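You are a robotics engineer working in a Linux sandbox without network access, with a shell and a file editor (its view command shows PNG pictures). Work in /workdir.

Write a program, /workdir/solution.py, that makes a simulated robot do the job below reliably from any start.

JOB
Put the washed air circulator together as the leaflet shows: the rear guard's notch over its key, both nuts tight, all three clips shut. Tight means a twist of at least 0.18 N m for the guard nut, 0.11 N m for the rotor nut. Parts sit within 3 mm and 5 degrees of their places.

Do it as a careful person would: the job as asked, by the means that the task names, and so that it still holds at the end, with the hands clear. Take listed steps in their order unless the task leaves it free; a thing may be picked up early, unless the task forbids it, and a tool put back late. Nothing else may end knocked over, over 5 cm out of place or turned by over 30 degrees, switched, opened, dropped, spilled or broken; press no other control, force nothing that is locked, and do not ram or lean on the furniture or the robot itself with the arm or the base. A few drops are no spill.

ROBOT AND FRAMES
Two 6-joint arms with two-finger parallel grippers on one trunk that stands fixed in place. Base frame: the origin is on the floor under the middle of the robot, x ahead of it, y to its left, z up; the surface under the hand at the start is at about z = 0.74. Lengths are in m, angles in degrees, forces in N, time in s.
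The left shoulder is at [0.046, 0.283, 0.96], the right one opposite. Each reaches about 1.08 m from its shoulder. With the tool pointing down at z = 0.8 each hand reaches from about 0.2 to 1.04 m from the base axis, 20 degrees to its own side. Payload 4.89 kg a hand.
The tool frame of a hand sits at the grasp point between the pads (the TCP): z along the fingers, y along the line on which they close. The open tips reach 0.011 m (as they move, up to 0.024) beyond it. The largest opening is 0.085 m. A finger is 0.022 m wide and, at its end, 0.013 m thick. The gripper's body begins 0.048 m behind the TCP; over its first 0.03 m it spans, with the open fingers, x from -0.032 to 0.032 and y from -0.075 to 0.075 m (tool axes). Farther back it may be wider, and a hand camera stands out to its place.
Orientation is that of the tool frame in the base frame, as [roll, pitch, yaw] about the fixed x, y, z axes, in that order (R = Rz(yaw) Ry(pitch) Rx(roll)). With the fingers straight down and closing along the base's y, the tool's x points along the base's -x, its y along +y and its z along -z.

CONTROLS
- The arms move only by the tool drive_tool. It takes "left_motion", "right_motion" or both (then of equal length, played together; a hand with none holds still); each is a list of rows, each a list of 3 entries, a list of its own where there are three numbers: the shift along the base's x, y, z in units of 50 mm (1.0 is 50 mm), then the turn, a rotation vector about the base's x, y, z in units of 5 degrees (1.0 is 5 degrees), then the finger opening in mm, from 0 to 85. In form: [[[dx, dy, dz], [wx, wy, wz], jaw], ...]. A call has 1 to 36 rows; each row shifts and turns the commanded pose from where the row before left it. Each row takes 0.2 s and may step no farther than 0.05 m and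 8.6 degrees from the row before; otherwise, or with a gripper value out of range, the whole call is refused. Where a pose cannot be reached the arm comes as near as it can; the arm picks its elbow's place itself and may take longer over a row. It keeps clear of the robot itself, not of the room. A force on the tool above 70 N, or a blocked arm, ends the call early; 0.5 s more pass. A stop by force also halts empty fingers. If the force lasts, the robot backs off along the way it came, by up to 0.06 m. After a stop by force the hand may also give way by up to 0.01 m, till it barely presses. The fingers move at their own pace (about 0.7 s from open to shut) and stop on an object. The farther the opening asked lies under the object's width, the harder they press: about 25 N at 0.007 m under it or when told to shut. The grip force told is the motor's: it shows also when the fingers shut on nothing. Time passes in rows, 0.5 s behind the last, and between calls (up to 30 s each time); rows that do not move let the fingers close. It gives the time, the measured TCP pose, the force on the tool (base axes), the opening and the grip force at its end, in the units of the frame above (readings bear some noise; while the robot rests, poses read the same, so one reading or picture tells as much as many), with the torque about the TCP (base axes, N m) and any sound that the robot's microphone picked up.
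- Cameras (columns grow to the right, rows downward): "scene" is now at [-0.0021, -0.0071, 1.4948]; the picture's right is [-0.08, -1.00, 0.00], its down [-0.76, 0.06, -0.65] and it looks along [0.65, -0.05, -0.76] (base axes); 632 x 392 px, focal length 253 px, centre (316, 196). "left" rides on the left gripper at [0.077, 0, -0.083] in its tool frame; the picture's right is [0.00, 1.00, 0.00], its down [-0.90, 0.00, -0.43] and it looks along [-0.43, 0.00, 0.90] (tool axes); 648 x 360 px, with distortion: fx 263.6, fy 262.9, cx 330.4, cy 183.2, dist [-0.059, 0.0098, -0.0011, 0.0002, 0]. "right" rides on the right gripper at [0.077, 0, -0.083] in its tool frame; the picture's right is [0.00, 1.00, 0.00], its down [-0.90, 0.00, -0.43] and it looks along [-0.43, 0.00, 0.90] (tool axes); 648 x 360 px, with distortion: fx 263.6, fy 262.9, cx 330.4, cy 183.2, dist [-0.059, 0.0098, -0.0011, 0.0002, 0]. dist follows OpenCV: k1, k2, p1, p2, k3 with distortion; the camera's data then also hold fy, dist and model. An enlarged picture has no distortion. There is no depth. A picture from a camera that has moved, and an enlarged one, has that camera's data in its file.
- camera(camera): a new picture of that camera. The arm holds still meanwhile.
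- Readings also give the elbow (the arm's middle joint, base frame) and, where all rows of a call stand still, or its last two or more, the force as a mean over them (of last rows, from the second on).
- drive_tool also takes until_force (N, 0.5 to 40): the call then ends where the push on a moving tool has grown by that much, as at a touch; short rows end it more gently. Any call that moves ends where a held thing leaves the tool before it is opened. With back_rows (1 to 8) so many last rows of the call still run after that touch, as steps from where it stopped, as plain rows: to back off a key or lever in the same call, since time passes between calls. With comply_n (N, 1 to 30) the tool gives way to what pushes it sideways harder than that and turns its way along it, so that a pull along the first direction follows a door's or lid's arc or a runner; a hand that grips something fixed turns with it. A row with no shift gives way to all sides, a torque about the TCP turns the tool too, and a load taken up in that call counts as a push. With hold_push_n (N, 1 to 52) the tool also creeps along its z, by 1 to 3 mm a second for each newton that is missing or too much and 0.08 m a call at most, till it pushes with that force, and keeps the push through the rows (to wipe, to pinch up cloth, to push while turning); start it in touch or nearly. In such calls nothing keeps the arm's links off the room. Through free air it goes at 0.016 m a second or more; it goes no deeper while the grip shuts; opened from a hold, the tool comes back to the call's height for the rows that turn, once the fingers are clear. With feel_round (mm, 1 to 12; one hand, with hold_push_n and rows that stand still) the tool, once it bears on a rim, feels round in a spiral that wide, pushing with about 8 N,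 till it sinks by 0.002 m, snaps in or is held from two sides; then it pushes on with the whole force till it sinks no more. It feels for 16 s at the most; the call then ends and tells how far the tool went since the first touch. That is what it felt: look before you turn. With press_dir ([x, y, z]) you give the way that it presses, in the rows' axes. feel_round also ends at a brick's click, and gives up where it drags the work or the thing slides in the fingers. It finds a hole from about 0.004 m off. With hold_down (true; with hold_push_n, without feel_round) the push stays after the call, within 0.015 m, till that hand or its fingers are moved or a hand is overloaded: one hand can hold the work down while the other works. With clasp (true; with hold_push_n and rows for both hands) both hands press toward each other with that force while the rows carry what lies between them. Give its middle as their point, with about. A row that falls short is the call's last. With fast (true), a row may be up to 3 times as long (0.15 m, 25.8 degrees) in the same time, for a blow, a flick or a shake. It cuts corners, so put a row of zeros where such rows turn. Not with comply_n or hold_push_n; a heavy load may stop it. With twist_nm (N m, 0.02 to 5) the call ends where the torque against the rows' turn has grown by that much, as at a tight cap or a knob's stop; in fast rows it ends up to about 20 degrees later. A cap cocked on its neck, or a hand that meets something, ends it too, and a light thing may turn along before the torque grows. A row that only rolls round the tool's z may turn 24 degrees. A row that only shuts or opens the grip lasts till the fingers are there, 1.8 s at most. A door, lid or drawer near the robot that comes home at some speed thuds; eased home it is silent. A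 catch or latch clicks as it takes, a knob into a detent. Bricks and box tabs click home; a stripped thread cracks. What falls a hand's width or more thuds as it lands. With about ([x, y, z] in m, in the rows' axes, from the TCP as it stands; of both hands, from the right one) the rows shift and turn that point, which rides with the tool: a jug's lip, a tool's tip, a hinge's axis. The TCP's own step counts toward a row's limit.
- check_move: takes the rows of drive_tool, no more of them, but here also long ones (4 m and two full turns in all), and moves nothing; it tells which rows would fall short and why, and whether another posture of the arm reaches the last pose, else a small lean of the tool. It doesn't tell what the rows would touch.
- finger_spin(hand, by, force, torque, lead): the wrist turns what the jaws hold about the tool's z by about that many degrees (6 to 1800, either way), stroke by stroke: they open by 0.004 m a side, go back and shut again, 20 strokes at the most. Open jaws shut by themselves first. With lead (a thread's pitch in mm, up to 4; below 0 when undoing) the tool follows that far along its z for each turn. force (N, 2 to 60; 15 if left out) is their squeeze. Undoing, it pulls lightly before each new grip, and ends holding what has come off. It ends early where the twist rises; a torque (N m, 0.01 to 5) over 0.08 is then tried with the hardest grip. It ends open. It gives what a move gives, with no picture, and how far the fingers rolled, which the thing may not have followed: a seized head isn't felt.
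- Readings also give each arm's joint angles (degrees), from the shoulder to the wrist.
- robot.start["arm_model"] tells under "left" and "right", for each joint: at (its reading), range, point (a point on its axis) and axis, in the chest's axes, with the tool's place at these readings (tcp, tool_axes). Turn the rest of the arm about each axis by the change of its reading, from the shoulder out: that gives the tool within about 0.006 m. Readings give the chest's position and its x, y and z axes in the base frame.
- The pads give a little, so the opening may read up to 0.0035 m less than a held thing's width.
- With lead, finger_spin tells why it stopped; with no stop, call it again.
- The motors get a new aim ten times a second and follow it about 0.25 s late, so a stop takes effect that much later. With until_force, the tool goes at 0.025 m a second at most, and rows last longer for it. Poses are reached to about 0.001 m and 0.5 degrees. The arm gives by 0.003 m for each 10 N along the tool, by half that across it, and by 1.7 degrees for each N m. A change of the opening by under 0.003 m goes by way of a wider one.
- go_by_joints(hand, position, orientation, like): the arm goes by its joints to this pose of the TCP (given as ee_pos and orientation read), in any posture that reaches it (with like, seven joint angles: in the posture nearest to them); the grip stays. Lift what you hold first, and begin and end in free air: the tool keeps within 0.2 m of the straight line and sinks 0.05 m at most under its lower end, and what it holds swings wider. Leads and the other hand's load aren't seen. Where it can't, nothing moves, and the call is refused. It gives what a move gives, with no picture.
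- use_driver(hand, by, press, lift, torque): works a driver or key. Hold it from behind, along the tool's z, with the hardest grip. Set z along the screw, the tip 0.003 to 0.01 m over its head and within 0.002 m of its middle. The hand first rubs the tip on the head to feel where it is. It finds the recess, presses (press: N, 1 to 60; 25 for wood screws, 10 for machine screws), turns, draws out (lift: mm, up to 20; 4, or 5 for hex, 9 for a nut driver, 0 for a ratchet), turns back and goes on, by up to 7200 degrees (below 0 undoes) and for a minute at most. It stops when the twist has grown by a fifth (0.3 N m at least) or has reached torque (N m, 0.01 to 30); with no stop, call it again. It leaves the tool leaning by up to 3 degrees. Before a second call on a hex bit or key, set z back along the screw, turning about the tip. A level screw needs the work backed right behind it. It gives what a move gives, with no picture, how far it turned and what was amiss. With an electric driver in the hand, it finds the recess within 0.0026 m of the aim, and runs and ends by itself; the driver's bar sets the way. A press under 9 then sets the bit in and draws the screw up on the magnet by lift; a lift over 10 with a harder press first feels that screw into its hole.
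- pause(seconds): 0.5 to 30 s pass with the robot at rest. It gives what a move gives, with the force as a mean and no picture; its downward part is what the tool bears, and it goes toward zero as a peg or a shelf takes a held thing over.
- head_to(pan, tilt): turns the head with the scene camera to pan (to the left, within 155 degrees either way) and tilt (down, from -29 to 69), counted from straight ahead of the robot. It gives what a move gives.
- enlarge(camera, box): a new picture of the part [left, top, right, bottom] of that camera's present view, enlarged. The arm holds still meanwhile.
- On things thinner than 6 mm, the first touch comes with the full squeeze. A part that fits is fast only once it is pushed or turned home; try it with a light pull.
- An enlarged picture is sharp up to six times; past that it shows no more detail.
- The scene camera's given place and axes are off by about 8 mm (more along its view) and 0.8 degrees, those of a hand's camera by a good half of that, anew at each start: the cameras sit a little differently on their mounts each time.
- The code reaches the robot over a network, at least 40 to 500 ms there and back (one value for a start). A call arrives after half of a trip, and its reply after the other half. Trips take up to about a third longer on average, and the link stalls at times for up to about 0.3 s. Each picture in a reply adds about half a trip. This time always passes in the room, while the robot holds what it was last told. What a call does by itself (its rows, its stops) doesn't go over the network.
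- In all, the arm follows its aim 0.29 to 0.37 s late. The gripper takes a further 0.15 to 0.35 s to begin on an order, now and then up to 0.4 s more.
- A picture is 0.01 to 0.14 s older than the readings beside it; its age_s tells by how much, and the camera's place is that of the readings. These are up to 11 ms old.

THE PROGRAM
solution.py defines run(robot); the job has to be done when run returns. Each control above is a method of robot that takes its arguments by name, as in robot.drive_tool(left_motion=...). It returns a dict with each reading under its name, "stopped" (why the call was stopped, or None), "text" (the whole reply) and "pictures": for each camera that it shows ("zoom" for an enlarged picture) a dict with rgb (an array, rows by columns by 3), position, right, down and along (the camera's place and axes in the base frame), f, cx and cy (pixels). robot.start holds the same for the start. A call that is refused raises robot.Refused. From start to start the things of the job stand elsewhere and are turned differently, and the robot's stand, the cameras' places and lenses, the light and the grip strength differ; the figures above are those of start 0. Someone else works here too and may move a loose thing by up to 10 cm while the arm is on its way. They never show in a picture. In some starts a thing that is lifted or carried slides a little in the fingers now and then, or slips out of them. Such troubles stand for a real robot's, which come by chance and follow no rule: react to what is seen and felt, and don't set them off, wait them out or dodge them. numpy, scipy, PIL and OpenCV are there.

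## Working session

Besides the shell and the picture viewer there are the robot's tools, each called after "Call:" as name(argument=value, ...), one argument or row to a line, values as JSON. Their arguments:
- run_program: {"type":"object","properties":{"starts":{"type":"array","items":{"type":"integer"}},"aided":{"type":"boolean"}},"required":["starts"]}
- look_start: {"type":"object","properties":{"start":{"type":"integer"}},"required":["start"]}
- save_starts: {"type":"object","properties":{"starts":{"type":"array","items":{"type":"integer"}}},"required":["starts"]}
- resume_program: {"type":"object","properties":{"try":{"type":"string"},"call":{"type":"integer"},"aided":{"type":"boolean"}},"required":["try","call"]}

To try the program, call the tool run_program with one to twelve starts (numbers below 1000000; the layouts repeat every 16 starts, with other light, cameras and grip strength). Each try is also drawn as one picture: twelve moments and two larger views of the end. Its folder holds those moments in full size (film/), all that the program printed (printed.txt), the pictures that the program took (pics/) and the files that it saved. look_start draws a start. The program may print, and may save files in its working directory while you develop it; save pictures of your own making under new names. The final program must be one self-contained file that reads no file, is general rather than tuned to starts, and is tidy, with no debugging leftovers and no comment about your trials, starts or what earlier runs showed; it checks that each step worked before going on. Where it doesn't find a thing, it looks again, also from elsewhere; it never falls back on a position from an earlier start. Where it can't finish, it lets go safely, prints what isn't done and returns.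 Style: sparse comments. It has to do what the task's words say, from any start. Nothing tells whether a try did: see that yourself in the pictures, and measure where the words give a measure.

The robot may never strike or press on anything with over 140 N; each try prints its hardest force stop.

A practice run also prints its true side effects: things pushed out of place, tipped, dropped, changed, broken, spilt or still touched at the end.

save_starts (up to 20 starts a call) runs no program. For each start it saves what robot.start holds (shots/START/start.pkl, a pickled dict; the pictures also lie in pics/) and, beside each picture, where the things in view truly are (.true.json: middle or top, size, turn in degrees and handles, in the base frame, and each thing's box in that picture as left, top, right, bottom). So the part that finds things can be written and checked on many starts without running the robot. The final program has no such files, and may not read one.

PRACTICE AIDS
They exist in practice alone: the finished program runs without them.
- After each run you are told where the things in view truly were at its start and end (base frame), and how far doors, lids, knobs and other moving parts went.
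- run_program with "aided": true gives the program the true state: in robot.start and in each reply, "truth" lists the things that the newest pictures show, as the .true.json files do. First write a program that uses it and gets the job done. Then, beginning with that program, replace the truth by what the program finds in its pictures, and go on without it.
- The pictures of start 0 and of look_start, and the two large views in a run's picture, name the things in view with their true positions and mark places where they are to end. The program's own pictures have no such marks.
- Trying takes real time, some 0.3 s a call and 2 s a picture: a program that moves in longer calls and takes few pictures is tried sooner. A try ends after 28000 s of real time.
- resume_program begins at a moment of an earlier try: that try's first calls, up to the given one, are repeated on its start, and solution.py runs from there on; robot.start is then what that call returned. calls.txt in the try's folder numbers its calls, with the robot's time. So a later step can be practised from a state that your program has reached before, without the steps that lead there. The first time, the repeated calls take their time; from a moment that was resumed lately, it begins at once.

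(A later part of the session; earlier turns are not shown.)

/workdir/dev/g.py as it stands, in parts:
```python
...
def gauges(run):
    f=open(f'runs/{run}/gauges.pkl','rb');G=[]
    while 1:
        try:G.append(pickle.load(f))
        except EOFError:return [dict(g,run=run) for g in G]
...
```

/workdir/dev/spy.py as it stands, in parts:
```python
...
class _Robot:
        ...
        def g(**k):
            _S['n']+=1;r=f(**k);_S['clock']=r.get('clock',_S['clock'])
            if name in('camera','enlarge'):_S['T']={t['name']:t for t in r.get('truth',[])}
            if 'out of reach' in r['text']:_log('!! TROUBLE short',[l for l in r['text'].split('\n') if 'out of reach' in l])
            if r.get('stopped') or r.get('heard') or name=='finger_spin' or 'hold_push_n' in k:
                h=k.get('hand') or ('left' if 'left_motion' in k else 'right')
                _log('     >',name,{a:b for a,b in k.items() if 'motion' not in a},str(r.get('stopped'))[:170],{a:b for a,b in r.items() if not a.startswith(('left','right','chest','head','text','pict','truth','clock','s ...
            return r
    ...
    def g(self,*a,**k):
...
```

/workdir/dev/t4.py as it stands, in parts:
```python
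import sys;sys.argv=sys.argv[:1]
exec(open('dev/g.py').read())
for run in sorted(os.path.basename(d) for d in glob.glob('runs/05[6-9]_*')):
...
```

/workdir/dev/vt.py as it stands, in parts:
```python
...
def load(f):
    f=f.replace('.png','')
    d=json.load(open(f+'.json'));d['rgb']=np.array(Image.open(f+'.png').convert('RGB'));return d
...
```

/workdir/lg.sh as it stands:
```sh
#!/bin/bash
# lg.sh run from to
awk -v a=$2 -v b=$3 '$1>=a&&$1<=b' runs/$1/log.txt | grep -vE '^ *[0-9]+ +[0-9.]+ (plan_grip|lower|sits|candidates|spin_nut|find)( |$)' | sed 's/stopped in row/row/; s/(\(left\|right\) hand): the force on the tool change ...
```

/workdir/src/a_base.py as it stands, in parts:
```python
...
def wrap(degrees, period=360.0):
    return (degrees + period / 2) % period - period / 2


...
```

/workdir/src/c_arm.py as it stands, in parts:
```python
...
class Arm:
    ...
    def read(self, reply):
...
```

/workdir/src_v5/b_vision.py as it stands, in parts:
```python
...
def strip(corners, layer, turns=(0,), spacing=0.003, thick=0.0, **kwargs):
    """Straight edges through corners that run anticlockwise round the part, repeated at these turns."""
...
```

Call:
run_program(
  starts=[176,177,178,179,181,183,185,187,188,189,184,191],
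  aided=true,
)

```text
start 176: the program ran to its end; ended at 2896 s after 968 calls; force stops 0; side effects: none; picture: runs/060_start176/film.png
truly, at the start (base frame, m): circulator motor middle [0.736, -0.173, 0.824], turned -159.0 degrees; rear wire guard middle [0.466, -0.124, 0.761], turned -14.0 degrees; rotor middle [0.948, 0.028, 0.754], turned 51.0 degrees; front wire guard middle [1.011, -0.183, 0.769], turned 89.0 degrees; guard nut middle [0.807, 0.096, 0.748], turned -69.0 degrees; rotor nut middle [0.786, 0.001, 0.751], turned 145.0 degrees; lower guard clip middle [0.438, -0.237, 0.777], turned to -0.0 degrees (shut 90.0, open 0.0); right guard clip middle [0.567, -0.104, 0.777], turned to -0.0 degrees (shut 90.0, open 0.0); leaflet middle [0.795, 0.26, 0.873], turned 0.0 degrees; left guard clip middle [0.386, -0.058, 0.777], turned to -0.0 degrees (shut 90.0, open 0.0)
truly, at the end (base frame, m): circulator motor middle [0.736, -0.174, 0.824], turned -163.0 degrees; rear wire guard middle [0.738, -0.182, 0.866], turned -163.0 degrees; rotor middle [0.738, -0.17, 0.882], turned 9.0 degrees; front wire guard middle [0.753, 0.067, 0.769], turned 7.0 degrees; guard nut middle [0.736, -0.174, 0.856], turned -101.0 degrees; rotor nut middle [0.736, -0.174, 0.907], turned -170.0 degrees; right guard clip middle [0.661, -0.251, 0.882], turned to -0.0 degrees (shut 90.0, open 0.0)
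truly, parts that move: lower guard clip turns from 90 (shut) to 0 (open) degrees: -0 at the start, -0 to -0 on the way, -0 at the end; right guard clip turns from 90 (shut) to 0 (open) degrees: -0 at the start, -0 to -0 on the way, -0 at the end; left guard clip turns from 90 (shut) to 0 (open) degrees: -0 at the start, -0 to -0 on the way, -0 at the end
Looking again, because dropped on purpose.
Looking again, because dropped on purpose.
Looking again, because dropped on purpose.
Looking again, because the front guard was not found.
Looking again, because the front guard was not found.
Looking again, because the front guard was not found.
Looking again, because the front guard was not found.
Looking again, because the front guard was not found.
Looking again, because the front guard was not found.
Looking again, because the front guard was not found.
Stopped, because the front guard was not found. Not done: front guard on, clips shut.

start 177: the program ran to its end; ended at 1051 s after 415 calls; force stops 0; side effects: none; picture: runs/060_start177/film.png
truly, at the start (base frame, m): circulator motor middle [0.746, 0.141, 0.824], turned 127.0 degrees; rear wire guard middle [0.898, 0.36, 0.761], turned -93.0 degrees; rotor middle [0.929, -0.164, 0.754], turned -90.0 degrees; front wire guard middle [0.73, -0.098, 0.769], turned -17.0 degrees; guard nut middle [0.914, 0.08, 0.748], turned 2.0 degrees; rotor nut middle [0.926, -0.061, 0.751], turned -78.0 degrees; lower guard clip middle [0.781, 0.366, 0.777], turned to -0.0 degrees (shut 90.0, open 0.0)
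truly, at the end (base frame, m): circulator motor middle [0.746, 0.141, 0.824], turned 123.0 degrees; rear wire guard middle [0.737, 0.136, 0.866], turned 123.0 degrees; rotor middle [0.75, 0.138, 0.882], turned -90.0 degrees; front wire guard middle [0.731, -0.101, 0.769], turned -16.0 degrees; guard nut middle [0.746, 0.141, 0.856], turned -158.0 degrees; rotor nut middle [0.902, -0.118, 0.754], turned -157.0 degrees; right guard clip middle [0.65, 0.19, 0.882], turned to -0.0 degrees (shut 90.0, open 0.0)
truly, parts that move: lower guard clip turns from 90 (shut) to 0 (open) degrees: -0 at the start, -0 to -0 on the way, -0 at the end; right guard clip turns from 90 (shut) to 0 (open) degrees: -0 at the start, -0 to -0 on the way, -0 at the end; left guard clip turns from 90 (shut) to 0 (open) degrees: -0 at the start, -0 to -0 on the way, -0 at the end
Looking again, because dropped on purpose.
Looking again, because dropped on purpose.
Looking again, because the leaflet could not be moved.
Looking again, because the leaflet could not be moved.
Looking again, because the leaflet could not be moved.
Looking again, because the leaflet could not be moved.
Looking again, because the leaflet could not be moved.
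Looking again, because the leaflet could not be moved.
Looking again, because the leaflet could not be moved.
Stopped, because the leaflet could not be moved. Not done: rotor nut on, rotor nut tight, front guard on, clips shut.

start 178: the program ran to its end; ended at 2441 s after 829 calls; force stops 0; side effects: deskfan front on the floor; picture: runs/060_start178/film.png
truly, at the start (base frame, m): circulator motor middle [0.781, 0.055, 0.824], turned -20.0 degrees; rear wire guard middle [0.767, 0.403, 0.761], turned -7.0 degrees; rotor middle [0.974, -0.214, 0.754], turned -163.0 degrees; front wire guard middle [0.757, -0.236, 0.769], turned 92.0 degrees; guard nut middle [0.957, 0.166, 0.748], turned 4.0 degrees; lower guard clip middle [0.753, 0.287, 0.777], turned to -0.0 degrees (shut 90.0, open 0.0); left guard clip middle [0.679, 0.458, 0.777], turned to -0.0 degrees (shut 90.0, open 0.0)
truly, at the end (base frame, m): circulator motor middle [0.781, 0.054, 0.824], turned -20.0 degrees; rear wire guard middle [0.784, 0.064, 0.866], turned -21.0 degrees; rotor middle [0.78, 0.05, 0.882], turned -150.0 degrees; front wire guard middle [0.312, 0.354, 0.029], turned -37.0 degrees; guard nut middle [0.781, 0.054, 0.856], turned -8.0 degrees; rotor nut middle [0.781, 0.054, 0.907], turned -161.0 degrees
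truly, parts that move: lower guard clip turns from 90 (shut) to 0 (open) degrees: -0 at the start, -0 to -0 on the way, -0 at the end; left guard clip turns from 90 (shut) to 0 (open) degrees: -0 at the start, -0 to -0 on the way, -0 at the end; right guard clip turns from 90 (shut) to 0 (open) degrees: -0 at the start, -0 to -0 on the way, -0 at the end
Looking again, because dropped on purpose.
Looking again, because dropped on purpose.
Looking again, because dropped on purpose.
Looking again, because the front guard was not found.
Looking again, because the front guard was not found.
Looking again, because the front guard was not found.
Looking again, because the front guard was not found.
Looking again, because the front guard was not found.
Looking again, because the front guard was not found.
Looking again, because the front guard was not found.
Stopped, because the front guard was not found. Not done: front guard on, clips shut.

start 179: the program ran to its end; ended at 1152 s after 423 calls; force stops 0; side effects: deskfan rotor on the floor; picture: runs/060_start179/film.png
truly, at the start (base frame, m): circulator motor middle [0.687, 0.079, 0.824], turned 90.0 degrees; rear wire guard middle [0.757, 0.38, 0.761], turned 93.0 degrees; rotor middle [0.981, -0.214, 0.754], turned 169.0 degrees; front wire guard middle [0.711, -0.22, 0.769], turned -151.0 degrees; guard nut middle [0.998, 0.23, 0.748], turned -65.0 degrees; rotor nut middle [0.878, 0.025, 0.751], turned 46.0 degrees; left guard clip middle [0.718, 0.285, 0.777], turned to -0.0 degrees (shut 90.0, open 0.0); right guard clip middle [0.707, 0.471, 0.777], turned to -0.0 degrees (shut 90.0, open 0.0)
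truly, at the end (base frame, m): circulator motor middle [0.686, 0.079, 0.824], turned 87.0 degrees; rear wire guard middle [0.677, 0.081, 0.866], turned 87.0 degrees; rotor middle [0.222, 0.227, 0.014], turned 165.0 degrees; front wire guard middle [0.711, -0.22, 0.769], turned -151.0 degrees; guard nut middle [0.686, 0.079, 0.856], turned -86.0 degrees; rotor nut middle [0.878, 0.025, 0.751], turned 46.0 degrees; right guard clip middle [0.638, 0.176, 0.882], turned to -0.0 degrees (shut 90.0, open 0.0)
truly, parts that move: left guard clip turns from 90 (shut) to 0 (open) degrees: -0 at the start, -0 to -0 on the way, -0 at the end; right guard clip turns from 90 (shut) to 0 (open) degrees: -0 at the start, -0 to -0 on the way, -0 at the end; lower guard clip turns from 90 (shut) to 0 (open) degrees: -0 at the start, -0 to -0 on the way, -0 at the end
Looking again, because dropped on purpose.
Looking again, because the rotor was not found.
Looking again, because the rotor was not found.
Looking again, because the rotor was not found.
Looking again, because the rotor was not found.
Looking again, because the rotor was not found.
Looking again, because the rotor was not found.
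Looking again, because the rotor was not found.
Stopped, because the rotor was not found. Not done: rotor on, rotor nut on, rotor nut tight, front guard on, clips shut.

start 181: the program ran to its end; ended at 2560 s after 890 calls; force stops 0; side effects: none; picture: runs/060_start181/film.png
truly, at the start (base frame, m): circulator motor middle [0.804, -0.256, 0.824], turned -99.0 degrees; rear wire guard middle [0.52, -0.171, 0.761], turned -4.0 degrees; rotor middle [0.945, -0.053, 0.754], turned 79.0 degrees; front wire guard middle [1.008, -0.25, 0.769], turned -91.0 degrees; guard nut middle [0.676, -0.174, 0.748], turned -77.0 degrees; rotor nut middle [0.744, -0.045, 0.751], turned 4.0 degrees; lower guard clip middle [0.512, -0.288, 0.777], turned to -0.0 degrees (shut 90.0, open 0.0); right guard clip middle [0.616, -0.134, 0.777], turned to -0.0 degrees (shut 90.0, open 0.0); left guard clip middle [0.43, -0.12, 0.777], turned to -0.0 degrees (shut 90.0, open 0.0)
truly, at the end (base frame, m): circulator motor middle [0.804, -0.256, 0.824], turned -100.0 degrees; rear wire guard middle [0.813, -0.257, 0.866], turned -100.0 degrees; rotor middle [0.806, -0.26, 0.882], turned -125.0 degrees; front wire guard middle [0.747, 0.002, 0.77], turned 36.0 degrees; guard nut middle [0.804, -0.256, 0.856], turned -66.0 degrees; rotor nut middle [0.804, -0.256, 0.907], turned -1.0 degrees; lower guard clip middle [0.698, -0.237, 0.882], turned to -0.0 degrees (shut 90.0, open 0.0)
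truly, parts that move: lower guard clip turns from 90 (shut) to 0 (open) degrees: -0 at the start, -0 to -0 on the way, -0 at the end; right guard clip turns from 90 (shut) to 0 (open) degrees: -0 at the start, -0 to -0 on the way, -0 at the end; left guard clip turns from 90 (shut) to 0 (open) degrees: -0 at the start, -0 to -0 on the way, -0 at the end
Looking again, because the rear guard has left the fingers.
Looking again, because dropped on purpose.
Looking again, because the right arm was stopped: stopped in row 8 (right hand): the held thing left the tool; the commanded pose is now the measured one.
Looking again, because dropped on purpose.
Looking again, because the front guard was not found.
Looking again, because the front guard was not found.
Looking again, because the front guard was not found.
Looking again, because the front guard was not found.
Looking again, because the front guard was not found.
Looking again, because the front guard was not found.
Looking again, because the front guard was not found.
Stopped, because the front guard was not found. Not done: front guard on, clips shut.

start 183: the program ran to its end; ended at 1683 s after 608 calls; force stops 0; side effects: none; picture: runs/060_start183/film.png
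truly, at the start (base frame, m): circulator motor middle [0.763, 0.126, 0.824], turned 26.0 degrees; rear wire guard middle [0.811, 0.419, 0.761], turned -135.0 degrees; rotor middle [0.945, -0.172, 0.754], turned 10.0 degrees; front wire guard middle [0.724, -0.188, 0.769], turned -29.0 degrees; guard nut middle [0.927, 0.154, 0.748], turned -119.0 degrees; right guard clip middle [0.777, 0.321, 0.777], turned to -0.0 degrees (shut 90.0, open 0.0); lower guard clip middle [0.728, 0.501, 0.777], turned to -0.0 degrees (shut 90.0, open 0.0); left guard clip middle [0.908, 0.453, 0.777], turned to -0.0 degrees (shut 90.0, open 0.0)
truly, at the end (base frame, m): circulator motor middle [0.763, 0.126, 0.824], turned 23.0 degrees; rear wire guard middle [0.76, 0.134, 0.866], turned 23.0 degrees; rotor middle [0.764, 0.13, 0.882], turned 30.0 degrees; front wire guard middle [0.765, 0.125, 0.91], turned 4.0 degrees; guard nut middle [0.763, 0.126, 0.856], turned 9.0 degrees; rotor nut middle [0.763, 0.126, 0.907], turned 80.0 degrees
truly, parts that move: right guard clip turns from 90 (shut) to 0 (open) degrees: -0 at the start, -0 to 90 on the way, 90 at the end; lower guard clip turns from 90 (shut) to 0 (open) degrees: -0 at the start, -0 to 90 on the way, 90 at the end; left guard clip turns from 90 (shut) to 0 (open) degrees: -0 at the start, -0 to 90 on the way, 90 at the end
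Looking again, because dropped on purpose.
Looking again, because dropped on purpose.
Looking again, because the rotor nut has left the fingers.
Looking again, because dropped on purpose.
The air circulator is assembled.

start 185: the program ran to its end; ended at 2637 s after 894 calls; force stops 0; side effects: deskfan front on the floor; picture: runs/060_start185/film.png
truly, at the start (base frame, m): circulator motor middle [0.761, 0.176, 0.824], turned 119.0 degrees; rear wire guard middle [0.764, 0.517, 0.761], turned -106.0 degrees; rotor middle [0.957, -0.137, 0.754], turned -164.0 degrees; front wire guard middle [0.739, -0.077, 0.769], turned -101.0 degrees; guard nut middle [0.929, 0.198, 0.748], turned -57.0 degrees; rotor nut middle [0.868, 0.337, 0.751], turned 116.0 degrees; right guard clip middle [0.78, 0.415, 0.777], turned to -0.0 degrees (shut 90.0, open 0.0); lower guard clip middle [0.652, 0.55, 0.777], turned to -0.0 degrees (shut 90.0, open 0.0); left guard clip middle [0.833, 0.594, 0.777], turned to -0.0 degrees (shut 90.0, open 0.0)
truly, at the end (base frame, m): circulator motor middle [0.761, 0.176, 0.824], turned 116.0 degrees; rear wire guard middle [0.752, 0.173, 0.866], turned 116.0 degrees; rotor middle [0.761, 0.171, 0.882], turned -138.0 degrees; front wire guard middle [0.412, 0.274, 0.029], turned 22.0 degrees; guard nut middle [0.761, 0.176, 0.856], turned 160.0 degrees; rotor nut middle [0.761, 0.176, 0.907], turned 94.0 degrees; right guard clip middle [0.672, 0.238, 0.882], turned to -0.0 degrees (shut 90.0, open 0.0)
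truly, parts that move: right guard clip turns from 90 (shut) to 0 (open) degrees: -0 at the start, -0 to -0 on the way, -0 at the end; lower guard clip turns from 90 (shut) to 0 (open) degrees: -0 at the start, -0 to -0 on the way, -0 at the end; left guard clip turns from 90 (shut) to 0 (open) degrees: -0 at the start, -0 to -0 on the way, -0 at the end
Looking again, because dropped on purpose.
Looking again, because dropped on purpose.
Looking again, because dropped on purpose.
Looking again, because the front guard was not found.
Looking again, because the front guard was not found.
Looking again, because the front guard was not found.
Looking again, because the front guard was not found.
Looking again, because the front guard was not found.
Looking again, because the front guard was not found.
Looking again, because the front guard was not found.
Stopped, because the front guard was not found. Not done: front guard on, clips shut.

start 187: the program ran to its end; ended at 650 s after 255 calls; force stops 0; side effects: none; picture: runs/060_start187/film.png
truly, at the start (base frame, m): circulator motor middle [0.729, 0.132, 0.824], turned 0.0 degrees; rear wire guard middle [0.779, 0.416, 0.761], turned -121.0 degrees; rotor middle [0.98, -0.2, 0.754], turned 94.0 degrees; front wire guard middle [0.731, -0.136, 0.769], turned 19.0 degrees; guard nut middle [0.904, 0.089, 0.748], turned 16.0 degrees; rotor nut middle [0.998, 0.1, 0.751], turned 105.0 degrees; right guard clip middle [0.769, 0.313, 0.777], turned to -0.0 degrees (shut 90.0, open 0.0); lower guard clip middle [0.678, 0.476, 0.777], turned to -0.0 degrees (shut 90.0, open 0.0)
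truly, at the end (base frame, m): circulator motor middle [0.729, 0.132, 0.824], turned 0.0 degrees; rear wire guard middle [0.729, 0.142, 0.866], turned 0.0 degrees; rotor middle [0.98, -0.2, 0.754], turned 94.0 degrees; front wire guard middle [0.731, -0.136, 0.769], turned 19.0 degrees; guard nut middle [0.826, 0.141, 0.747], turned 105.0 degrees; rotor nut middle [0.998, 0.1, 0.751], turned 105.0 degrees; left guard clip middle [0.636, 0.186, 0.882], turned to -0.0 degrees (shut 90.0, open 0.0)
truly, parts that move: right guard clip turns from 90 (shut) to 0 (open) degrees: -0 at the start, -0 to -0 on the way, -0 at the end; lower guard clip turns from 90 (shut) to 0 (open) degrees: -0 at the start, -0 to -0 on the way, -0 at the end; left guard clip turns from 90 (shut) to 0 (open) degrees: -0 at the start, -0 to -0 on the way, -0 at the end
Looking again, because the left arm was stopped: stopped in row 14 (left hand): the held thing left the tool; the commanded pose is now the measured one.
Looking again, because the leaflet could not be moved.
Looking again, because the leaflet could not be moved.
Looking again, because the leaflet could not be moved.
Looking again, because the leaflet could not be moved.
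Looking again, because the leaflet could not be moved.
Looking again, because the leaflet could not be moved.
Looking again, because the leaflet could not be moved.
Stopped, because the leaflet could not be moved. Not done: guard nut on, guard nut tight, rotor on, rotor nut on, rotor nut tight, front guard on, clips shut.

start 188: the program ran to its end; ended at 1367 s after 456 calls; force stops 0; side effects: deskfan rotor on the floor; picture: runs/060_start188/film.png
truly, at the start (base frame, m): circulator motor middle [0.712, 0.175, 0.824], turned 172.0 degrees; rear wire guard middle [0.791, 0.532, 0.761], turned -164.0 degrees; rotor middle [0.95, -0.091, 0.754], turned -147.0 degrees; front wire guard middle [0.734, -0.035, 0.769], turned -86.0 degrees; guard nut middle [0.858, 0.265, 0.748], turned 80.0 degrees; rotor nut middle [0.774, 0.296, 0.751], turned -144.0 degrees; right guard clip middle [0.713, 0.463, 0.777], turned to -0.0 degrees (shut 90.0, open 0.0)
truly, at the end (base frame, m): circulator motor middle [0.712, 0.173, 0.824], turned 168.0 degrees; rear wire guard middle [0.71, 0.163, 0.866], turned 168.0 degrees; rotor middle [0.793, 0.154, 0.029], turned -116.0 degrees; front wire guard middle [0.734, -0.035, 0.769], turned -86.0 degrees; guard nut middle [0.712, 0.173, 0.856], turned 178.0 degrees; rotor nut middle [0.774, 0.296, 0.751], turned -144.0 degrees
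truly, parts that move: right guard clip turns from 90 (shut) to 0 (open) degrees: -0 at the start, -0 to -0 on the way, -0 at the end; left guard clip turns from 90 (shut) to 0 (open) degrees: -0 at the start, -0 to -0 on the way, -0 at the end; lower guard clip turns from 90 (shut) to 0 (open) degrees: -0 at the start, -0 to -0 on the way, -0 at the end
Looking again, because dropped on purpose.
Looking again, because the rotor was not found.
Looking again, because the rotor was not found.
Looking again, because the rotor was not found.
Looking again, because the rotor was not found.
Looking again, because the rotor was not found.
Looking again, because the rotor was not found.
Looking again, because the rotor was not found.
Stopped, because the rotor was not found. Not done: rotor on, rotor nut on, rotor nut tight, front guard on, clips shut.

start 189: the program ran to its end; ended at 884 s after 330 calls; force stops 0; side effects: none; picture: runs/060_start189/film.png
truly, at the start (base frame, m): circulator motor middle [0.699, -0.208, 0.824], turned -157.0 degrees; rear wire guard middle [0.433, -0.172, 0.761], turned 10.0 degrees; rotor middle [0.968, -0.016, 0.754], turned -102.0 degrees; front wire guard middle [1.05, -0.246, 0.769], turned -25.0 degrees; guard nut middle [0.559, 0.014, 0.748], turned 97.0 degrees; rotor nut middle [0.676, -0.047, 0.751], turned 167.0 degrees; lower guard clip middle [0.454, -0.287, 0.777], turned to -0.0 degrees (shut 90.0, open 0.0); right guard clip middle [0.517, -0.112, 0.777], turned to -0.0 degrees (shut 90.0, open 0.0); leaflet middle [0.824, 0.202, 0.873], turned -3.0 degrees; left guard clip middle [0.334, -0.144, 0.777], turned to -0.0 degrees (shut 90.0, open 0.0)
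truly, at the end (base frame, m): circulator motor middle [0.7, -0.209, 0.824], turned -156.0 degrees; rear wire guard middle [0.704, -0.217, 0.866], turned -157.0 degrees; front wire guard middle [1.063, -0.243, 0.769], turned -23.0 degrees; guard nut middle [0.7, -0.209, 0.856], turned 68.0 degrees; rotor nut middle [0.676, -0.047, 0.751], turned 167.0 degrees; right guard clip middle [0.635, -0.294, 0.882], turned to -0.0 degrees (shut 90.0, open 0.0)
truly, parts that move: lower guard clip turns from 90 (shut) to 0 (open) degrees: -0 at the start, -0 to -0 on the way, -0 at the end; right guard clip turns from 90 (shut) to 0 (open) degrees: -0 at the start, -0 to -0 on the way, -0 at the end; left guard clip turns from 90 (shut) to 0 (open) degrees: -0 at the start, -0 to -0 on the way, -0 at the end
Looking again, because dropped on purpose.
Looking again, because the rotor did not lift.
Looking again, because the rotor was not found.
Looking again, because the rotor was not found.
Looking again, because the rotor was not found.
Looking again, because the rotor was not found.
Looking again, because the rotor was not found.
Looking again, because the rotor was not found.
Stopped, because the rotor was not found. Not done: rotor on, rotor nut on, rotor nut tight, front guard on, clips shut.

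start 184: the program ran to its end; ended at 2122 s after 824 calls; force stops 0; side effects: none; picture: runs/060_start184/film.png
truly, at the start (base frame, m): circulator motor middle [0.792, 0.212, 0.824], turned -65.0 degrees; rear wire guard middle [0.787, 0.462, 0.761], turned -5.0 degrees; rotor middle [0.952, -0.194, 0.754], turned -95.0 degrees; front wire guard middle [0.721, -0.219, 0.769], turned 178.0 degrees; guard nut middle [0.812, 0.039, 0.748], turned -34.0 degrees; rotor nut middle [0.928, 0.21, 0.751], turned 70.0 degrees; lower guard clip middle [0.776, 0.345, 0.777], turned to -0.0 degrees (shut 90.0, open 0.0); left guard clip middle [0.699, 0.515, 0.777], turned to -0.0 degrees (shut 90.0, open 0.0); right guard clip middle [0.884, 0.497, 0.777], turned to -0.0 degrees (shut 90.0, open 0.0)
truly, at the end (base frame, m): circulator motor middle [0.792, 0.213, 0.824], turned -66.0 degrees; rear wire guard middle [0.8, 0.216, 0.866], turned -65.0 degrees; rotor middle [0.796, 0.213, 0.882], turned -61.0 degrees; front wire guard middle [0.721, -0.219, 0.769], turned 178.0 degrees; guard nut middle [0.792, 0.213, 0.856], turned -114.0 degrees; rotor nut middle [0.825, 0.197, 0.859], turned -79.0 degrees
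truly, parts that move: lower guard clip turns from 90 (shut) to 0 (open) degrees: -0 at the start, -0 to -0 on the way, -0 at the end; left guard clip turns from 90 (shut) to 0 (open) degrees: -0 at the start, -0 to -0 on the way, -0 at the end; right guard clip turns from 90 (shut) to 0 (open) degrees: -0 at the start, -0 to -0 on the way, -0 at the end
Looking again, because the fingers did not close on the rotor nut.
Looking again, because dropped on purpose.
Looking again, because dropped on purpose.
Looking again, because the rotor nut was not found.
Looking again, because the rotor nut was not found.
Looking again, because the rotor nut was not found.
Looking again, because the rotor nut was not found.
Looking again, because the rotor nut was not found.
Looking again, because the rotor nut was not found.
Looking again, because the rotor nut was not found.
Stopped, because the rotor nut was not found. Not done: rotor nut on, rotor nut tight, front guard on, clips shut.

start 191: the program ran to its end; ended at 2515 s after 866 calls; force stops 0; side effects: deskfan front on the floor; picture: runs/060_start191/film.png
truly, at the start (base frame, m): circulator motor middle [0.807, 0.105, 0.824], turned 135.0 degrees; rear wire guard middle [0.777, 0.407, 0.761], turned 46.0 degrees; rotor middle [0.928, -0.152, 0.754], turned -174.0 degrees; front wire guard middle [0.725, -0.176, 0.769], turned 78.0 degrees; rotor nut middle [0.984, 0.147, 0.751], turned -40.0 degrees; left guard clip middle [0.68, 0.37, 0.777], turned to -0.0 degrees (shut 90.0, open 0.0); lower guard clip middle [0.861, 0.326, 0.777], turned to -0.0 degrees (shut 90.0, open 0.0); right guard clip middle [0.809, 0.505, 0.777], turned to -0.0 degrees (shut 90.0, open 0.0)
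truly, at the end (base frame, m): circulator motor middle [0.807, 0.104, 0.824], turned 134.0 degrees; rear wire guard middle [0.8, 0.099, 0.866], turned 134.0 degrees; rotor middle [0.805, 0.1, 0.882], turned -165.0 degrees; front wire guard middle [0.346, -0.113, 0.029], turned 96.0 degrees; guard nut middle [0.807, 0.104, 0.856], turned 165.0 degrees; rotor nut middle [0.807, 0.104, 0.907], turned -71.0 degrees
truly, parts that move: left guard clip turns from 90 (shut) to 0 (open) degrees: -0 at the start, -0 to -0 on the way, -0 at the end; lower guard clip turns from 90 (shut) to 0 (open) degrees: -0 at the start, -0 to -0 on the way, -0 at the end; right guard clip turns from 90 (shut) to 0 (open) degrees: -0 at the start, -0 to -0 on the way, -0 at the end
Looking again, because dropped on purpose.
Looking again, because the left arm does not reach so far.
Looking again, because dropped on purpose.
Looking again, because the front guard was not found.
Looking again, because the front guard was not found.
Looking again, because the front guard was not found.
Looking again, because the front guard was not found.
Looking again, because the front guard was not found.
Looking again, because the front guard was not found.
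Looking again, because the front guard was not found.
Stopped, because the front guard was not found. Not done: front guard on, clips shut.
```

```bash
cd /workdir; grep -h TORQUE runs/060_*/log.txt | cut -c13-; for d in runs/060_*; do echo "## $d"; grep -E "DROP|TROUBLE" $d/log.txt | grep -vE "on purpose" | awk '!s[substr($0,13)]++' | cut -c1-110; done
```

```text
#### TORQUE guard nut [-0.01, 0.047, 0.087, 0.103, 0.153, 0.193, 0.23, 0.157, 0.083]
#### TORQUE rotor nut [0.03, 0.12, 0.15, 0.14, 0.127, 0.147, 0.15, 0.177, 0.247]
#### TORQUE guard nut [0.047, 0.047, 0.083, 0.127, 0.207, 0.227, 0.287, 0.18, 0.133]
#### TORQUE guard nut [-0.027, 0.173, 0.15, 0.237, 0.207, 0.23, 0.2, 0.193, 0.277]
#### TORQUE rotor nut [-0.013, 0.21, 0.19, 0.2, 0.203, 0.177, 0.187, 0.187, 0.17]
#### TORQUE guard nut [-0.017, 0.13, 0.07, 0.09, 0.18, 0.247, 0.2, 0.207, 0.18]
#### TORQUE guard nut [-0.213, -0.073, -0.053, -0.173, -0.037, 0.003, 0.057, 0.2, 0.087]
#### TORQUE rotor nut [-0.02, 0.067, 0.067, 0.107, 0.07, 0.037, 0.05, 0.087, 0.133]
#### TORQUE guard nut [-0.023, 0.087, 0.127, 0.0, -0.02, -0.01, 0.06, 0.093, 0.093]
#### TORQUE rotor nut [-0.007, 0.177, 0.173, 0.193, 0.163, 0.19, 0.203, 0.177, 0.17]
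#### TORQUE guard nut [0.0, 0.133, 0.127, 0.153, 0.093, 0.127, 0.17, 0.16, 0.173]
#### TORQUE guard nut [-0.023, 0.037, 0.1, 0.127, -0.027, 0.123, -0.013, 0.077, 0.0]
#### TORQUE rotor nut [0.063, 0.157, 0.21, 0.073, 0.163, 0.177, 0.15, 0.197, 0.157]
#### TORQUE guard nut [0.053, 0.043, 0.107, 0.113, 0.14, 0.137, 0.14, 0.143, 0.163]
#### TORQUE guard nut [0.137, 0.16, 0.14, 0.197, 0.217, 0.223, 0.183, 0.17, 0.117]
#### TORQUE guard nut [0.147, 0.207, 0.23, 0.29, 0.24, 0.26, 0.253, 0.293, 0.35]
#### TORQUE rotor nut [0.013, 0.013, 0.057, 0.03, 0.017, 0.017, 0.003, 0.003, 0.027]
## runs/060_start176
 161  486.7 #### DROP 103 107
 283  792.7 #### DROP 95 14
 462 1316.2 #### DROP 67 87
 586 1701.5 !! TROUBLE the front guard was not found
## runs/060_start177
 163  512.6 #### DROP 162 238
 207  618.0 #### DROP 93 306
 280  774.5 !! TROUBLE the leaflet could not be moved
## runs/060_start178
 163  491.9 #### DROP 17 355
 275  739.0 #### DROP 198 258
 380 1074.2 #### DROP 68 139
 485 1394.8 !! TROUBLE the front guard was not found
## runs/060_start179
 163  479.1 #### DROP 193 247
 255  714.6 !! TROUBLE the rotor was not found
## runs/060_start181
  57  130.6 !! TROUBLE the rear guard has left the fingers
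 184  497.4 #### DROP 173 347
 285  742.6 #### DROP 203 171
 286  744.9 !! TROUBLE the right arm was stopped: stopped in row 8 (right hand): the held thing left the tool;
 396 1074.3 #### DROP 118 99
 518 1439.7 !! TROUBLE the front guard was not found
## runs/060_start183
 171  535.0 #### DROP 47 167
 277  789.2 #### DROP 190 315
 311  888.0 !! TROUBLE the rotor nut has left the fingers
 471 1354.2 #### DROP 151 218
## runs/060_start184
  72  181.6 !! TROUBLE the fingers did not close on the rotor nut
 207  591.1 #### DROP 207 264
 246  671.3 #### DROP 80 318
 389 1001.7 !! TROUBLE the rotor nut was not found
## runs/060_start185
 171  547.3 #### DROP 34 201
 263  772.5 #### DROP 45 115
 441 1259.0 #### DROP 149 565
 550 1591.4 !! TROUBLE the front guard was not found
## runs/060_start187
  85  234.3 !! TROUBLE the left arm was stopped: stopped in row 14 (left hand): the held thing left the tool; 
 113  297.0 !! TROUBLE the leaflet could not be moved
## runs/060_start188
 164  523.7 #### DROP 177 260
 226  688.8 !! TROUBLE the rotor was not found
## runs/060_start189
 164  505.6 #### DROP 214 342
 187  553.5 !! TROUBLE the rotor did not lift
 232  667.0 !! TROUBLE the rotor was not found
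## runs/060_start191
 193  560.7 #### DROP 193 592
 309  810.4 #### DROP 207 659
 309  810.4 !! TROUBLE the left arm does not reach so far
 415 1146.4 #### DROP 167 550
 521 1477.7 !! TROUBLE the front guard was not found
```

```bash
cd /workdir; cat > dev/t5.py <<'E'
import sys,re;sys.argv=sys.argv[:1]
exec(open('dev/g.py').read())
first=True
for d in sorted(glob.glob('runs/060_*')):
    run=d[5:];G=gauges(run)
    for l in open(d+'/log.txt'):
        if 'TORQUE' not in l:continue
        n=int(l.split()[0]);name=re.search(r'TORQUE (.* nut)',l)[1]
        has=[g for g in G if name in g['T'] and 'circulator motor' in g['T']]
        b=[g for g in has if g['n']<n][-1];a=[g for g in has if g['n']>n][:1]
        if first:print(b['T'][name]);first=False
        if not a:print(run,name,'none');continue
        a=a[0];dy=lambda k:wrap(a['T'][k]['yaw']-b['T'][k]['yaw'])
        print(run[4:],name,b['n'],a['n'],f"nut {dy(name):.1f} motor {dy('circulator motor'):.1f} shift",(np.subtract(a['T']['circulator motor']['centre'],b['T']['circulator motor']['centre'])*1e3)[:2],l[l.index('['):].strip())
E
python3 dev/t5.py; grep -h "finger_spin" runs/060_start1{81,91,85}/log.txt | grep -v None | cut -c1-260
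```

```text
{'name': 'guard nut', 'centre': [0.735, -0.173, 0.856], 'size': [0.044, 0.044, 0.015], 'yaw': -96.0, 'tilt': 0, 'foot_top_z': [0.849, 0.864]}
start176 guard nut 119 156 nut -4.0 motor 0.0 shift [0. 0.] [-0.01, 0.047, 0.087, 0.103, 0.153, 0.193, 0.23, 0.157, 0.083]
start176 rotor nut 410 445 nut -4.0 motor 0.0 shift [1. 0.] [0.03, 0.12, 0.15, 0.14, 0.127, 0.147, 0.15, 0.177, 0.247]
start177 guard nut 122 158 nut -7.0 motor -3.0 shift [0. 0.] [0.047, 0.047, 0.083, 0.127, 0.207, 0.227, 0.287, 0.18, 0.133]
start178 guard nut 122 158 nut -5.0 motor 0.0 shift [ 1. -1.] [-0.027, 0.173, 0.15, 0.237, 0.207, 0.23, 0.2, 0.193, 0.277]
start178 rotor nut 337 372 nut -6.0 motor 0.0 shift [ 0. -1.] [-0.013, 0.21, 0.19, 0.2, 0.203, 0.177, 0.187, 0.187, 0.17]
start179 guard nut 122 158 nut -4.0 motor -1.0 shift [-1.  0.] [-0.017, 0.13, 0.07, 0.09, 0.18, 0.247, 0.2, 0.207, 0.18]
start181 guard nut 144 179 nut -1.0 motor -1.0 shift [0. 0.] [-0.213, -0.073, -0.053, -0.173, -0.037, 0.003, 0.057, 0.2, 0.087]
start181 rotor nut 343 378 nut 0.0 motor 0.0 shift [0. 0.] [-0.02, 0.067, 0.067, 0.107, 0.07, 0.037, 0.05, 0.087, 0.133]
start183 guard nut 130 166 nut 0.0 motor 0.0 shift [0. 0.] [-0.023, 0.087, 0.127, 0.0, -0.02, -0.01, 0.06, 0.093, 0.093]
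start183 rotor nut 429 464 nut -5.0 motor 0.0 shift [0. 0.] [-0.007, 0.177, 0.173, 0.193, 0.163, 0.19, 0.203, 0.177, 0.17]
start184 guard nut 166 202 nut -5.0 motor -1.0 shift [0. 0.] [0.0, 0.133, 0.127, 0.153, 0.093, 0.127, 0.17, 0.16, 0.173]
start185 guard nut 130 166 nut 0.0 motor 0.0 shift [0. 0.] [-0.023, 0.037, 0.1, 0.127, -0.027, 0.123, -0.013, 0.077, 0.0]
start185 rotor nut 399 434 nut 0.0 motor 0.0 shift [0. 0.] [0.063, 0.157, 0.21, 0.073, 0.163, 0.177, 0.15, 0.197, 0.157]
start188 guard nut 123 159 nut -5.0 motor -1.0 shift [ 0. -1.] [0.053, 0.043, 0.107, 0.113, 0.14, 0.137, 0.14, 0.143, 0.163]
start189 guard nut 124 159 nut -6.0 motor -1.0 shift [ 1. -1.] [0.137, 0.16, 0.14, 0.197, 0.217, 0.223, 0.183, 0.17, 0.117]
start191 guard nut 152 188 nut -4.0 motor 0.0 shift [0. 0.] [0.147, 0.207, 0.23, 0.29, 0.24, 0.26, 0.253, 0.293, 0.35]
start191 rotor nut 363 398 nut 0.0 motor 0.0 shift [ 0. -1.] [0.013, 0.013, 0.057, 0.03, 0.017, 0.017, 0.003, 0.003, 0.027]
 139  444.1      > finger_spin {'hand': 'right', 'by': 900, 'lead': 1.5, 'torque': 0.21} the twist at the wrist rose to the torque asked for {'fingers rolled': 353.0, 'strokes': 5} z 0.8741 gap 0.0681 F [1.0, 0.0, -0.1]
 338  991.4      > finger_spin {'hand': 'right', 'by': 900, 'lead': 1.25, 'torque': 0.15} the twist at the wrist rose to the torque asked for {'fingers rolled': 353.0, 'strokes': 6} z 0.9291 gap 0.0411 F [0.5, 0.8, -0.1]
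 147  496.4      > finger_spin {'hand': 'left', 'by': 900, 'lead': 1.5, 'torque': 0.21} the twist at the wrist rose to the torque asked for {'fingers rolled': 376.0, 'strokes': 5} z 0.8767 gap 0.0668 F [0.6, -0.2, -0.8]
 358 1063.0      > finger_spin {'hand': 'left', 'by': 900, 'lead': 1.25, 'torque': 0.15} the twist at the wrist rose to the torque asked for {'fingers rolled': 351.0, 'strokes': 5} z 0.9264 gap 0.0417 F [-0.8, -0.5, -0.4]
 125  480.0      > finger_spin {'hand': 'left', 'by': 900, 'lead': 1.5, 'torque': 0.21} the twist at the wrist rose to the torque asked for {'fingers rolled': 352.0, 'strokes': 5} z 0.8758 gap 0.0665 F [-0.3, -0.5, 0.8]
 394 1194.1      > finger_spin {'hand': 'left', 'by': 900, 'lead': 1.25, 'torque': 0.15} the twist at the wrist rose to the torque asked for {'fingers rolled': 331.0, 'strokes': 5} z 0.9274 gap 0.0412 F [-0.9, -0.1, 0.1]
```

```bash
cd /workdir; cat > dev/t6.py <<'E'
import sys,re;sys.argv=sys.argv[:1]
exec(open('dev/g.py').read())
for name,i in (('guard nut',7),('rotor nut',10)):
  for d in sorted(glob.glob('runs/060_*')+glob.glob('runs/044_*')):
    run=d[5:]
    if not os.path.exists(d+'/gauges.pkl'):continue
    L=open(d+'/log.txt').read().split('\n')
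    s=[k for k,l in enumerate(L) if f'===== {i} ' in l]
    if not s:continue
    e=[k for k,l in enumerate(L) if k>s[0] and 'spin_nut True' in l]
    if not e:continue
    n0,n1=int(L[s[0]].split()[0]),int(L[e[0]].split()[0])
    G=[g for g in gauges(run) if n0<=g['n']<=n1 and name in g['T'] and 'circulator motor' in g['T']]
    rel=[g['T'][name]['yaw']-g['T']['circulator motor']['yaw'] for g in G]
    sp=[re.search(r"rolled': ([0-9.]+), 'strokes': (\d+)",l).groups() for l in L[s[0]:e[0]] if 'rolled' in l]
    tq=[l[l.index('['):] for l in L if 'TORQUE '+name in l]
    print(run,name,[int((rel[0]-r)%360) for r in rel[1::2]],'motor',wrap(G[-1]['T']['circulator motor']['yaw']-G[0]['T']['circulator motor']['yaw']),sp[-1],np.mean(eval(tq[0])[4:]).round(2) if tq else '')
E
python3 dev/t6.py; python3 - <<'E'
import pickle,glob
s=pickle.load(open(sorted(glob.glob('/workdir/shots/*/start.pkl'))[0],'rb'));print([k for k in s])
import numpy as np
a=np.array([[pickle.load(open(f,'rb'))[h+'_ft_torque'] for h in('left','right')] for f in glob.glob('/workdir/shots/*/start.pkl')]);print(len(a),a.mean(0).round(3),a.std(0).round(3))
E
```

```text
044_start112 guard nut [0, 179, 358] motor 0.0 ('354.0', '5') 
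044_start113 guard nut [0, 180, 0] motor -2.0 ('359.0', '5') 
044_start114 guard nut [0, 179, 359] motor 0.0 ('357.0', '5') 
044_start115 guard nut [0, 180, 2] motor 2.0 ('401.0', '5') 
044_start116 guard nut [0, 179, 359] motor -3.0 ('351.0', '5') 
044_start117 guard nut [0, 180, 1] motor -1.0 ('359.0', '5') 
044_start118 guard nut [0, 180, 0] motor -1.0 ('355.0', '5') 
044_start119 guard nut [0, 180, 0] motor -4.0 ('350.0', '5') 
060_start176 guard nut [0, 179, 357] motor -2.0 ('352.0', '5') 0.16
060_start177 guard nut [0, 180, 359] motor -1.0 ('357.0', '5') 0.21
060_start178 guard nut [0, 180, 1] motor 0.0 ('378.0', '5') 0.22
060_start179 guard nut [0, 182, 4] motor -2.0 ('353.0', '5') 0.2
060_start181 guard nut [0, 181, 1] motor 0.0 ('353.0', '5') 0.06
060_start183 guard nut [0, 182, 2] motor -2.0 ('354.0', '5') 0.04
060_start184 guard nut [0, 181, 0] motor 0.0 ('356.0', '5') 0.14
060_start185 guard nut [0, 180, 2] motor -3.0 ('352.0', '5') 0.03
060_start188 guard nut [0, 180, 358] motor -3.0 ('351.0', '5') 0.14
060_start189 guard nut [0, 181, 3] motor 2.0 ('352.0', '5') 0.18
060_start191 guard nut [0, 180, 0] motor -1.0 ('376.0', '5') 0.28
044_start112 rotor nut [0, 178, 355] motor 0.0 ('354.0', '5') 
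044_start113 rotor nut [0, 180, 359] motor 0.0 ('358.0', '5') 
044_start114 rotor nut [0, 176, 354] motor 0.0 ('351.0', '5') 
044_start115 rotor nut [0, 177, 356] motor 0.0 ('355.0', '5') 
044_start116 rotor nut [0, 181, 2] motor 0.0 ('351.0', '5') 
044_start117 rotor nut [0, 179, 359] motor 0.0 ('359.0', '5') 
044_start118 rotor nut [0, 179, 358] motor -1.0 ('355.0', '5') 
044_start119 rotor nut [0, 180, 0] motor 0.0 ('350.0', '5') 
060_start176 rotor nut [0, 180, 0] motor -1.0 ('352.0', '5') 0.17
060_start178 rotor nut [0, 179, 356] motor 0.0 ('352.0', '5') 0.18
060_start181 rotor nut [0, 178, 356] motor 0.0 ('353.0', '6') 0.08
060_start183 rotor nut [0, 179, 359] motor -1.0 ('354.0', '5') 0.18
060_start185 rotor nut [0, 182, 3] motor 0.0 ('331.0', '5') 0.17
060_start191 rotor nut [0, 178, 355] motor 0.0 ('351.0', '5') 0.01
['stopped', 'text', 'clock', 'left_ee_pos', 'left_orientation', 'left_force', 'left_ft_torque', 'left_finger_gap', 'left_grasp_force', 'left_joint angles', 'left_elbow', 'right_ee_pos', 'right_orientation', 'right_force', 'right_ft_torque', 'right_finger_gap', 'right_grasp_force', 'right_joint angles', 'right_elbow', 'chest position', 'chest axes', 'head pan, tilt', 'pictures', 'arm_model']
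16 [[-0.004 -0.005  0.008]
 [-0.002  0.01   0.008]] [[0.02  0.022 0.021]
 [0.025 0.02  0.02 ]]
```

```bash
cd /workdir; cat > dev/t7.py <<'E'
import glob,re,os
tot=0;carries=0
for d in sorted(glob.glob('runs/0[2-6]*')):
    if not os.path.exists(d+'/log.txt'):continue
    L=open(d+'/log.txt').read().split('\n')
    if not L[0].split()[:1] or int(L[0].split()[0])>5:continue
    tot+=1;g=None
    for k,l in enumerate(L):
        if 'grip 0 gap' in l:g=k;carries+=1
        if 'TROUBLE' in l and ('left the tool' in l or 'left the fingers' in l or 'did not lift' in l) and g is not None:
            seg=L[g:k+1];nm=[re.search(r'gauge (.*?) +(HELD )?(ok|FAIL)',x)[1] for x in L[:g] if ' gauge ' in x][-1]
            stage='lower' if any(' lower ' in x for x in seg) else 'setdown' if any('set_down' in x for x in seg) else 'DROP' if any('DROP' in x for x in seg) else 'lift' if not any('HELD' in x for x in seg) else 'checked' if sum(' gauge ' in x for x in seg)>1 else 'tocheck'
            z=[re.search(r' z ([0-9.]+)',x) for x in seg if 'left the tool' in x and ' z ' in x]
            nxt=[re.search(r'truetilt (\d+)',x) for x in L[k:] if f'gauge {nm} ' in x and 'truetilt' in x]
            print(d[5:],nm,stage,f'dt {float(l.split()[1])-float(L[g].split()[1]):.1f}','z',round(float(z[0][1])-.74,2) if z else '-','tilt',nxt[0][1] if nxt else '?')
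print(tot,carries)
E
python3 dev/t7.py
```

```text
027_start50 front guard lift dt 2.2 z 0.1 tilt 0
028_start52 rotor tocheck dt 5.5 z 0.13 tilt 0
028_start61 rear guard tocheck dt 5.3 z 0.22 tilt 0
028_start61 guard nut tocheck dt 4.3 z 0.13 tilt 0
035_start74 rotor setdown dt 14.0 z 0.1 tilt 0
036_start81 front guard lift dt 2.0 z 0.1 tilt 0
036_start85 front guard tocheck dt 12.2 z 0.42 tilt 0
036_start87 rotor tocheck dt 6.8 z 0.27 tilt 1
036_start87 front guard lift dt 2.4 z 0.1 tilt 0
039_start89 rotor nut lift dt 1.8 z - tilt 86
039_start90 rotor tocheck dt 5.2 z 0.17 tilt 0
039_start94 rotor setdown dt 7.2 z 0.14 tilt 0
039_start95 front guard lower dt 10.0 z 0.27 tilt ?
044_start115 guard nut tocheck dt 7.7 z 0.21 tilt 0
044_start117 rear guard tocheck dt 6.5 z 0.28 tilt 8
044_start117 rotor tocheck dt 5.1 z 0.2 tilt 0
056_start139 rear guard DROP dt 6.2 z 0.18 tilt 0
056_start139 guard nut DROP dt 8.2 z 0.2 tilt 0
057_start137 rear guard DROP dt 7.5 z 0.26 tilt 0
057_start137 guard nut setdown dt 14.0 z 0.06 tilt 180
059_start160 guard nut setdown dt 5.7 z 0.1 tilt 180
059_start160 guard nut setdown dt 7.3 z 0.06 tilt 0
060_start181 rear guard lift dt 1.7 z - tilt 0
060_start181 rotor nut DROP dt 4.1 z 0.12 tilt 0
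060_start183 rotor nut setdown dt 16.3 z - tilt 180
060_start187 guard nut tocheck dt 6.2 z 0.26 tilt 180
060_start189 rotor lift dt 2.6 z 0.07 tilt 0
74 473
```

```bash
cd /workdir; ./lg.sh 060_start189 160 200 170 | head -24; echo; ./lg.sh 060_start187 85 113 170 | head -30; echo; ./lg.sh 060_start177 207 280 170 | grep -v FAIL | head -30
```

```text
 162 503.6 grip 0 gap 33.4
 164 505.6 gauge rotor HELD ok [ 87 100] p [965.3 -11.7 30.9] moved [1.2 0.3 0.1] tilt 0.5 | err [-0.1] tt 0
 164 505.6 #### DROP 214 342
 166 512.4 > drive_tool {} None {'heard': 'thud'} z 0.9802 gap 0.0615 F [0.9, 0.2, -0.3]
 168 515.7 grip 0 gap 0.2
 168 515.7 !! TROUBLE dropped on purpose
 168 515.7 recover rotor
 168 515.7 empty_hand
 171 521.0 find_fan
 173 523.4 gauge rear guard ok [ 98 48 100 20 100 95] p [ 700.4 -209.5 104.8] moved [ 0.8 -0.4 -0. ] tilt 0.0 | err [ 0.1 -1.2 -0.2] tt 0 dyaw -0.4
 173 523.4 -> find_fan True
 175 527.6 gauge rotor FAIL [5 0] p [ 904. -275.5 0. ] moved [0. 0. 0.] tilt 0.0 | err [0.] tt 0
 177 530.1 gauge rotor FAIL [3 0] p [ 904. -275.5 0. ] moved [0. 0. 0.] tilt 0.0 | err [0.] tt 0
 179 532.7 -> [ 789.3 -328.2 0. ] [ 820. -262. 0.]
 181 539.6 gauge rotor ok [100 100] p [ 788.5 -331.6 -0. ] moved [-0.8 -3.4 -0. ] tilt 0.0 | err [-0.] tt 0
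 181 539.6 -> sits False
 181 539.6 -> plan right lean 25 cost 29
 181 539.6 -> plan right lean 25 cost 29
 183 543.9 gauge rotor ok [ 89 100] p [ 788.2 -331.4 -0. ] moved [-0.3 0.1 -0. ] tilt 0.0 | err [-0.] tt 0
 186 550.9 grip 0 gap 33.4
 187 553.5 > drive_tool {} row 6 (right hand): the held thing left the tool; the commanded pose is now the measured one {'heard': 'thud'} z 0.8147 gap 0.0002 F [-0.6, 0.2
 187 553.5 lift [ 15.2 -26.7 31.2] room 30.8
 187 553.5 !! TROUBLE the rotor did not lift
 187 553.5 recover rotor

 85 234.3 > drive_tool {} row 14 (left hand): the held thing left the tool; the commanded pose is now the measured one {'heard': 'thud'} z 0.9963 gap 0.0 F [1.0, -0.2, -2
 85 234.3 !! TROUBLE the left arm was stopped: row 14 (left hand): the held thing left the tool; the commanded pose is now the measured one
 85 234.3 recover guard nut
 85 234.3 empty_hand
 88 239.8 find_fan
 90 241.9 gauge rear guard ok [100 73 97 62 100 100] p [729.3 133.3 104.7] moved [-0.7 -0.7 -0. ] tilt 0.0 | err [ 0.3 0.8 -0.3] tt 0 dyaw -0.0
 90 241.9 -> find_fan True
 94 256.8 gauge guard nut FAIL [26 19 6] p [840.1 104.9 0. ] moved [0. 0. 0.] tilt 0.0 | err [ 14.1 -36.1 0.5] tt 180
 96 260.9 gauge guard nut FAIL [11 6 2] p [840.1 104.9 0. ] moved [0. 0. 0.] tilt 0.0 | err [ 14.1 -36.1 0.5] tt 180
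 98 264.3 -> [832.6 140. 0. ] [ 312.7 -144. 0. ] [587.1 16. 0. ]
 100 271.3 gauge guard nut ok [93 72 88] p [826.9 142.6 0. ] moved [-5.7 2.6 0. ] tilt 0.0 | err [0.9 1.6 0.5] tt 180
 100 271.3 -> sits False
 100 271.3 -> plan left lean 0 cost inf
 100 271.3 bring_near guard nut
 100 271.3 free_place guard nut
 100 271.3 survey
 113 297.0 -> plan left lean 0 cost 9
 113 297.0 -> place [680. 360. 740.]
 113 297.0 -> plan left lean 0 cost inf
 113 297.0 -> plan left lean 0 cost inf
 113 297.0 slide_back guard nut
 113 297.0 -> slide_back False
 113 297.0 move_leaflet
 113 297.0 !! TROUBLE the leaflet could not be moved
 113 297.0 recover guard nut
 113 297.0 empty_hand
 113 297.0 find_fan

 207 618.0 gauge rotor nut HELD ok [98] p [926.3 -60.2 29.9] moved [-0.1 0.4 -0.2] tilt 0.1 | err [ 0.3 -0.2 -0.6] tt 0
 207 618.0 #### DROP 93 306
 209 623.7 > drive_tool {} None {'heard': 'thud'} z 0.9683 gap 0.0535 F [-0.1, -0.5, -0.9]
 211 627.0 grip 0 gap 0.1
 211 627.0 !! TROUBLE dropped on purpose
 211 627.0 recover rotor nut
 211 627.0 empty_hand
 214 632.1 find_fan
 216 634.1 gauge rear guard ok [ 98 73 16 4 100 100] p [745.1 140.6 104.5] moved [-1.7 -0.1 0. ] tilt 0.0 | err [ 0.1 -0.5 -0.5] tt 0 dyaw -0.7
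 216 634.1 -> find_fan True
 222 650.1 -> [1259.4 -134. 0. ] [608.4 113.5 0. ] [1010.3 -113.7 0. ]
 244 696.2 -> [ 904. -120. 0.] [ 838.6 -152.2 0. ] [ 715.9 -306.8 0. ]
 256 712.8 stray_places rotor nut
 256 712.8 -> [ 895.5 -116.5 12. ] [767.2 218.7 132. ] [721.5 221.5 132. ]
 256 712.8 inspect_stray rotor nut
 267 740.8 seek rotor nut 5 True [ 895.5 -116.5 12. ] -> [ 892.9 -121.7 12. ] tilt 84.1 [91.7 38.6 10.3] | err [ 0.5 0.3 -0.9] tt 86
 267 740.8 -> inspect_stray True
 267 740.8 set_upright rotor nut
 267 740.8 bring_near rotor nut
 267 740.8 free_place rotor nut
 267 740.8 survey
 280 774.5 -> plan left lean 0 cost 5
 280 774.5 -> place [680. 360. 740.]
 280 774.5 -> plan left lean 84 cost inf
 280 774.5 -> plan left lean 84 cost inf
 280 774.5 slide_back rotor nut
 280 774.5 -> slide_back False
 280 774.5 move_leaflet
 280 774.5 !! TROUBLE the leaflet could not be moved
 280 774.5 recover rotor nut
```

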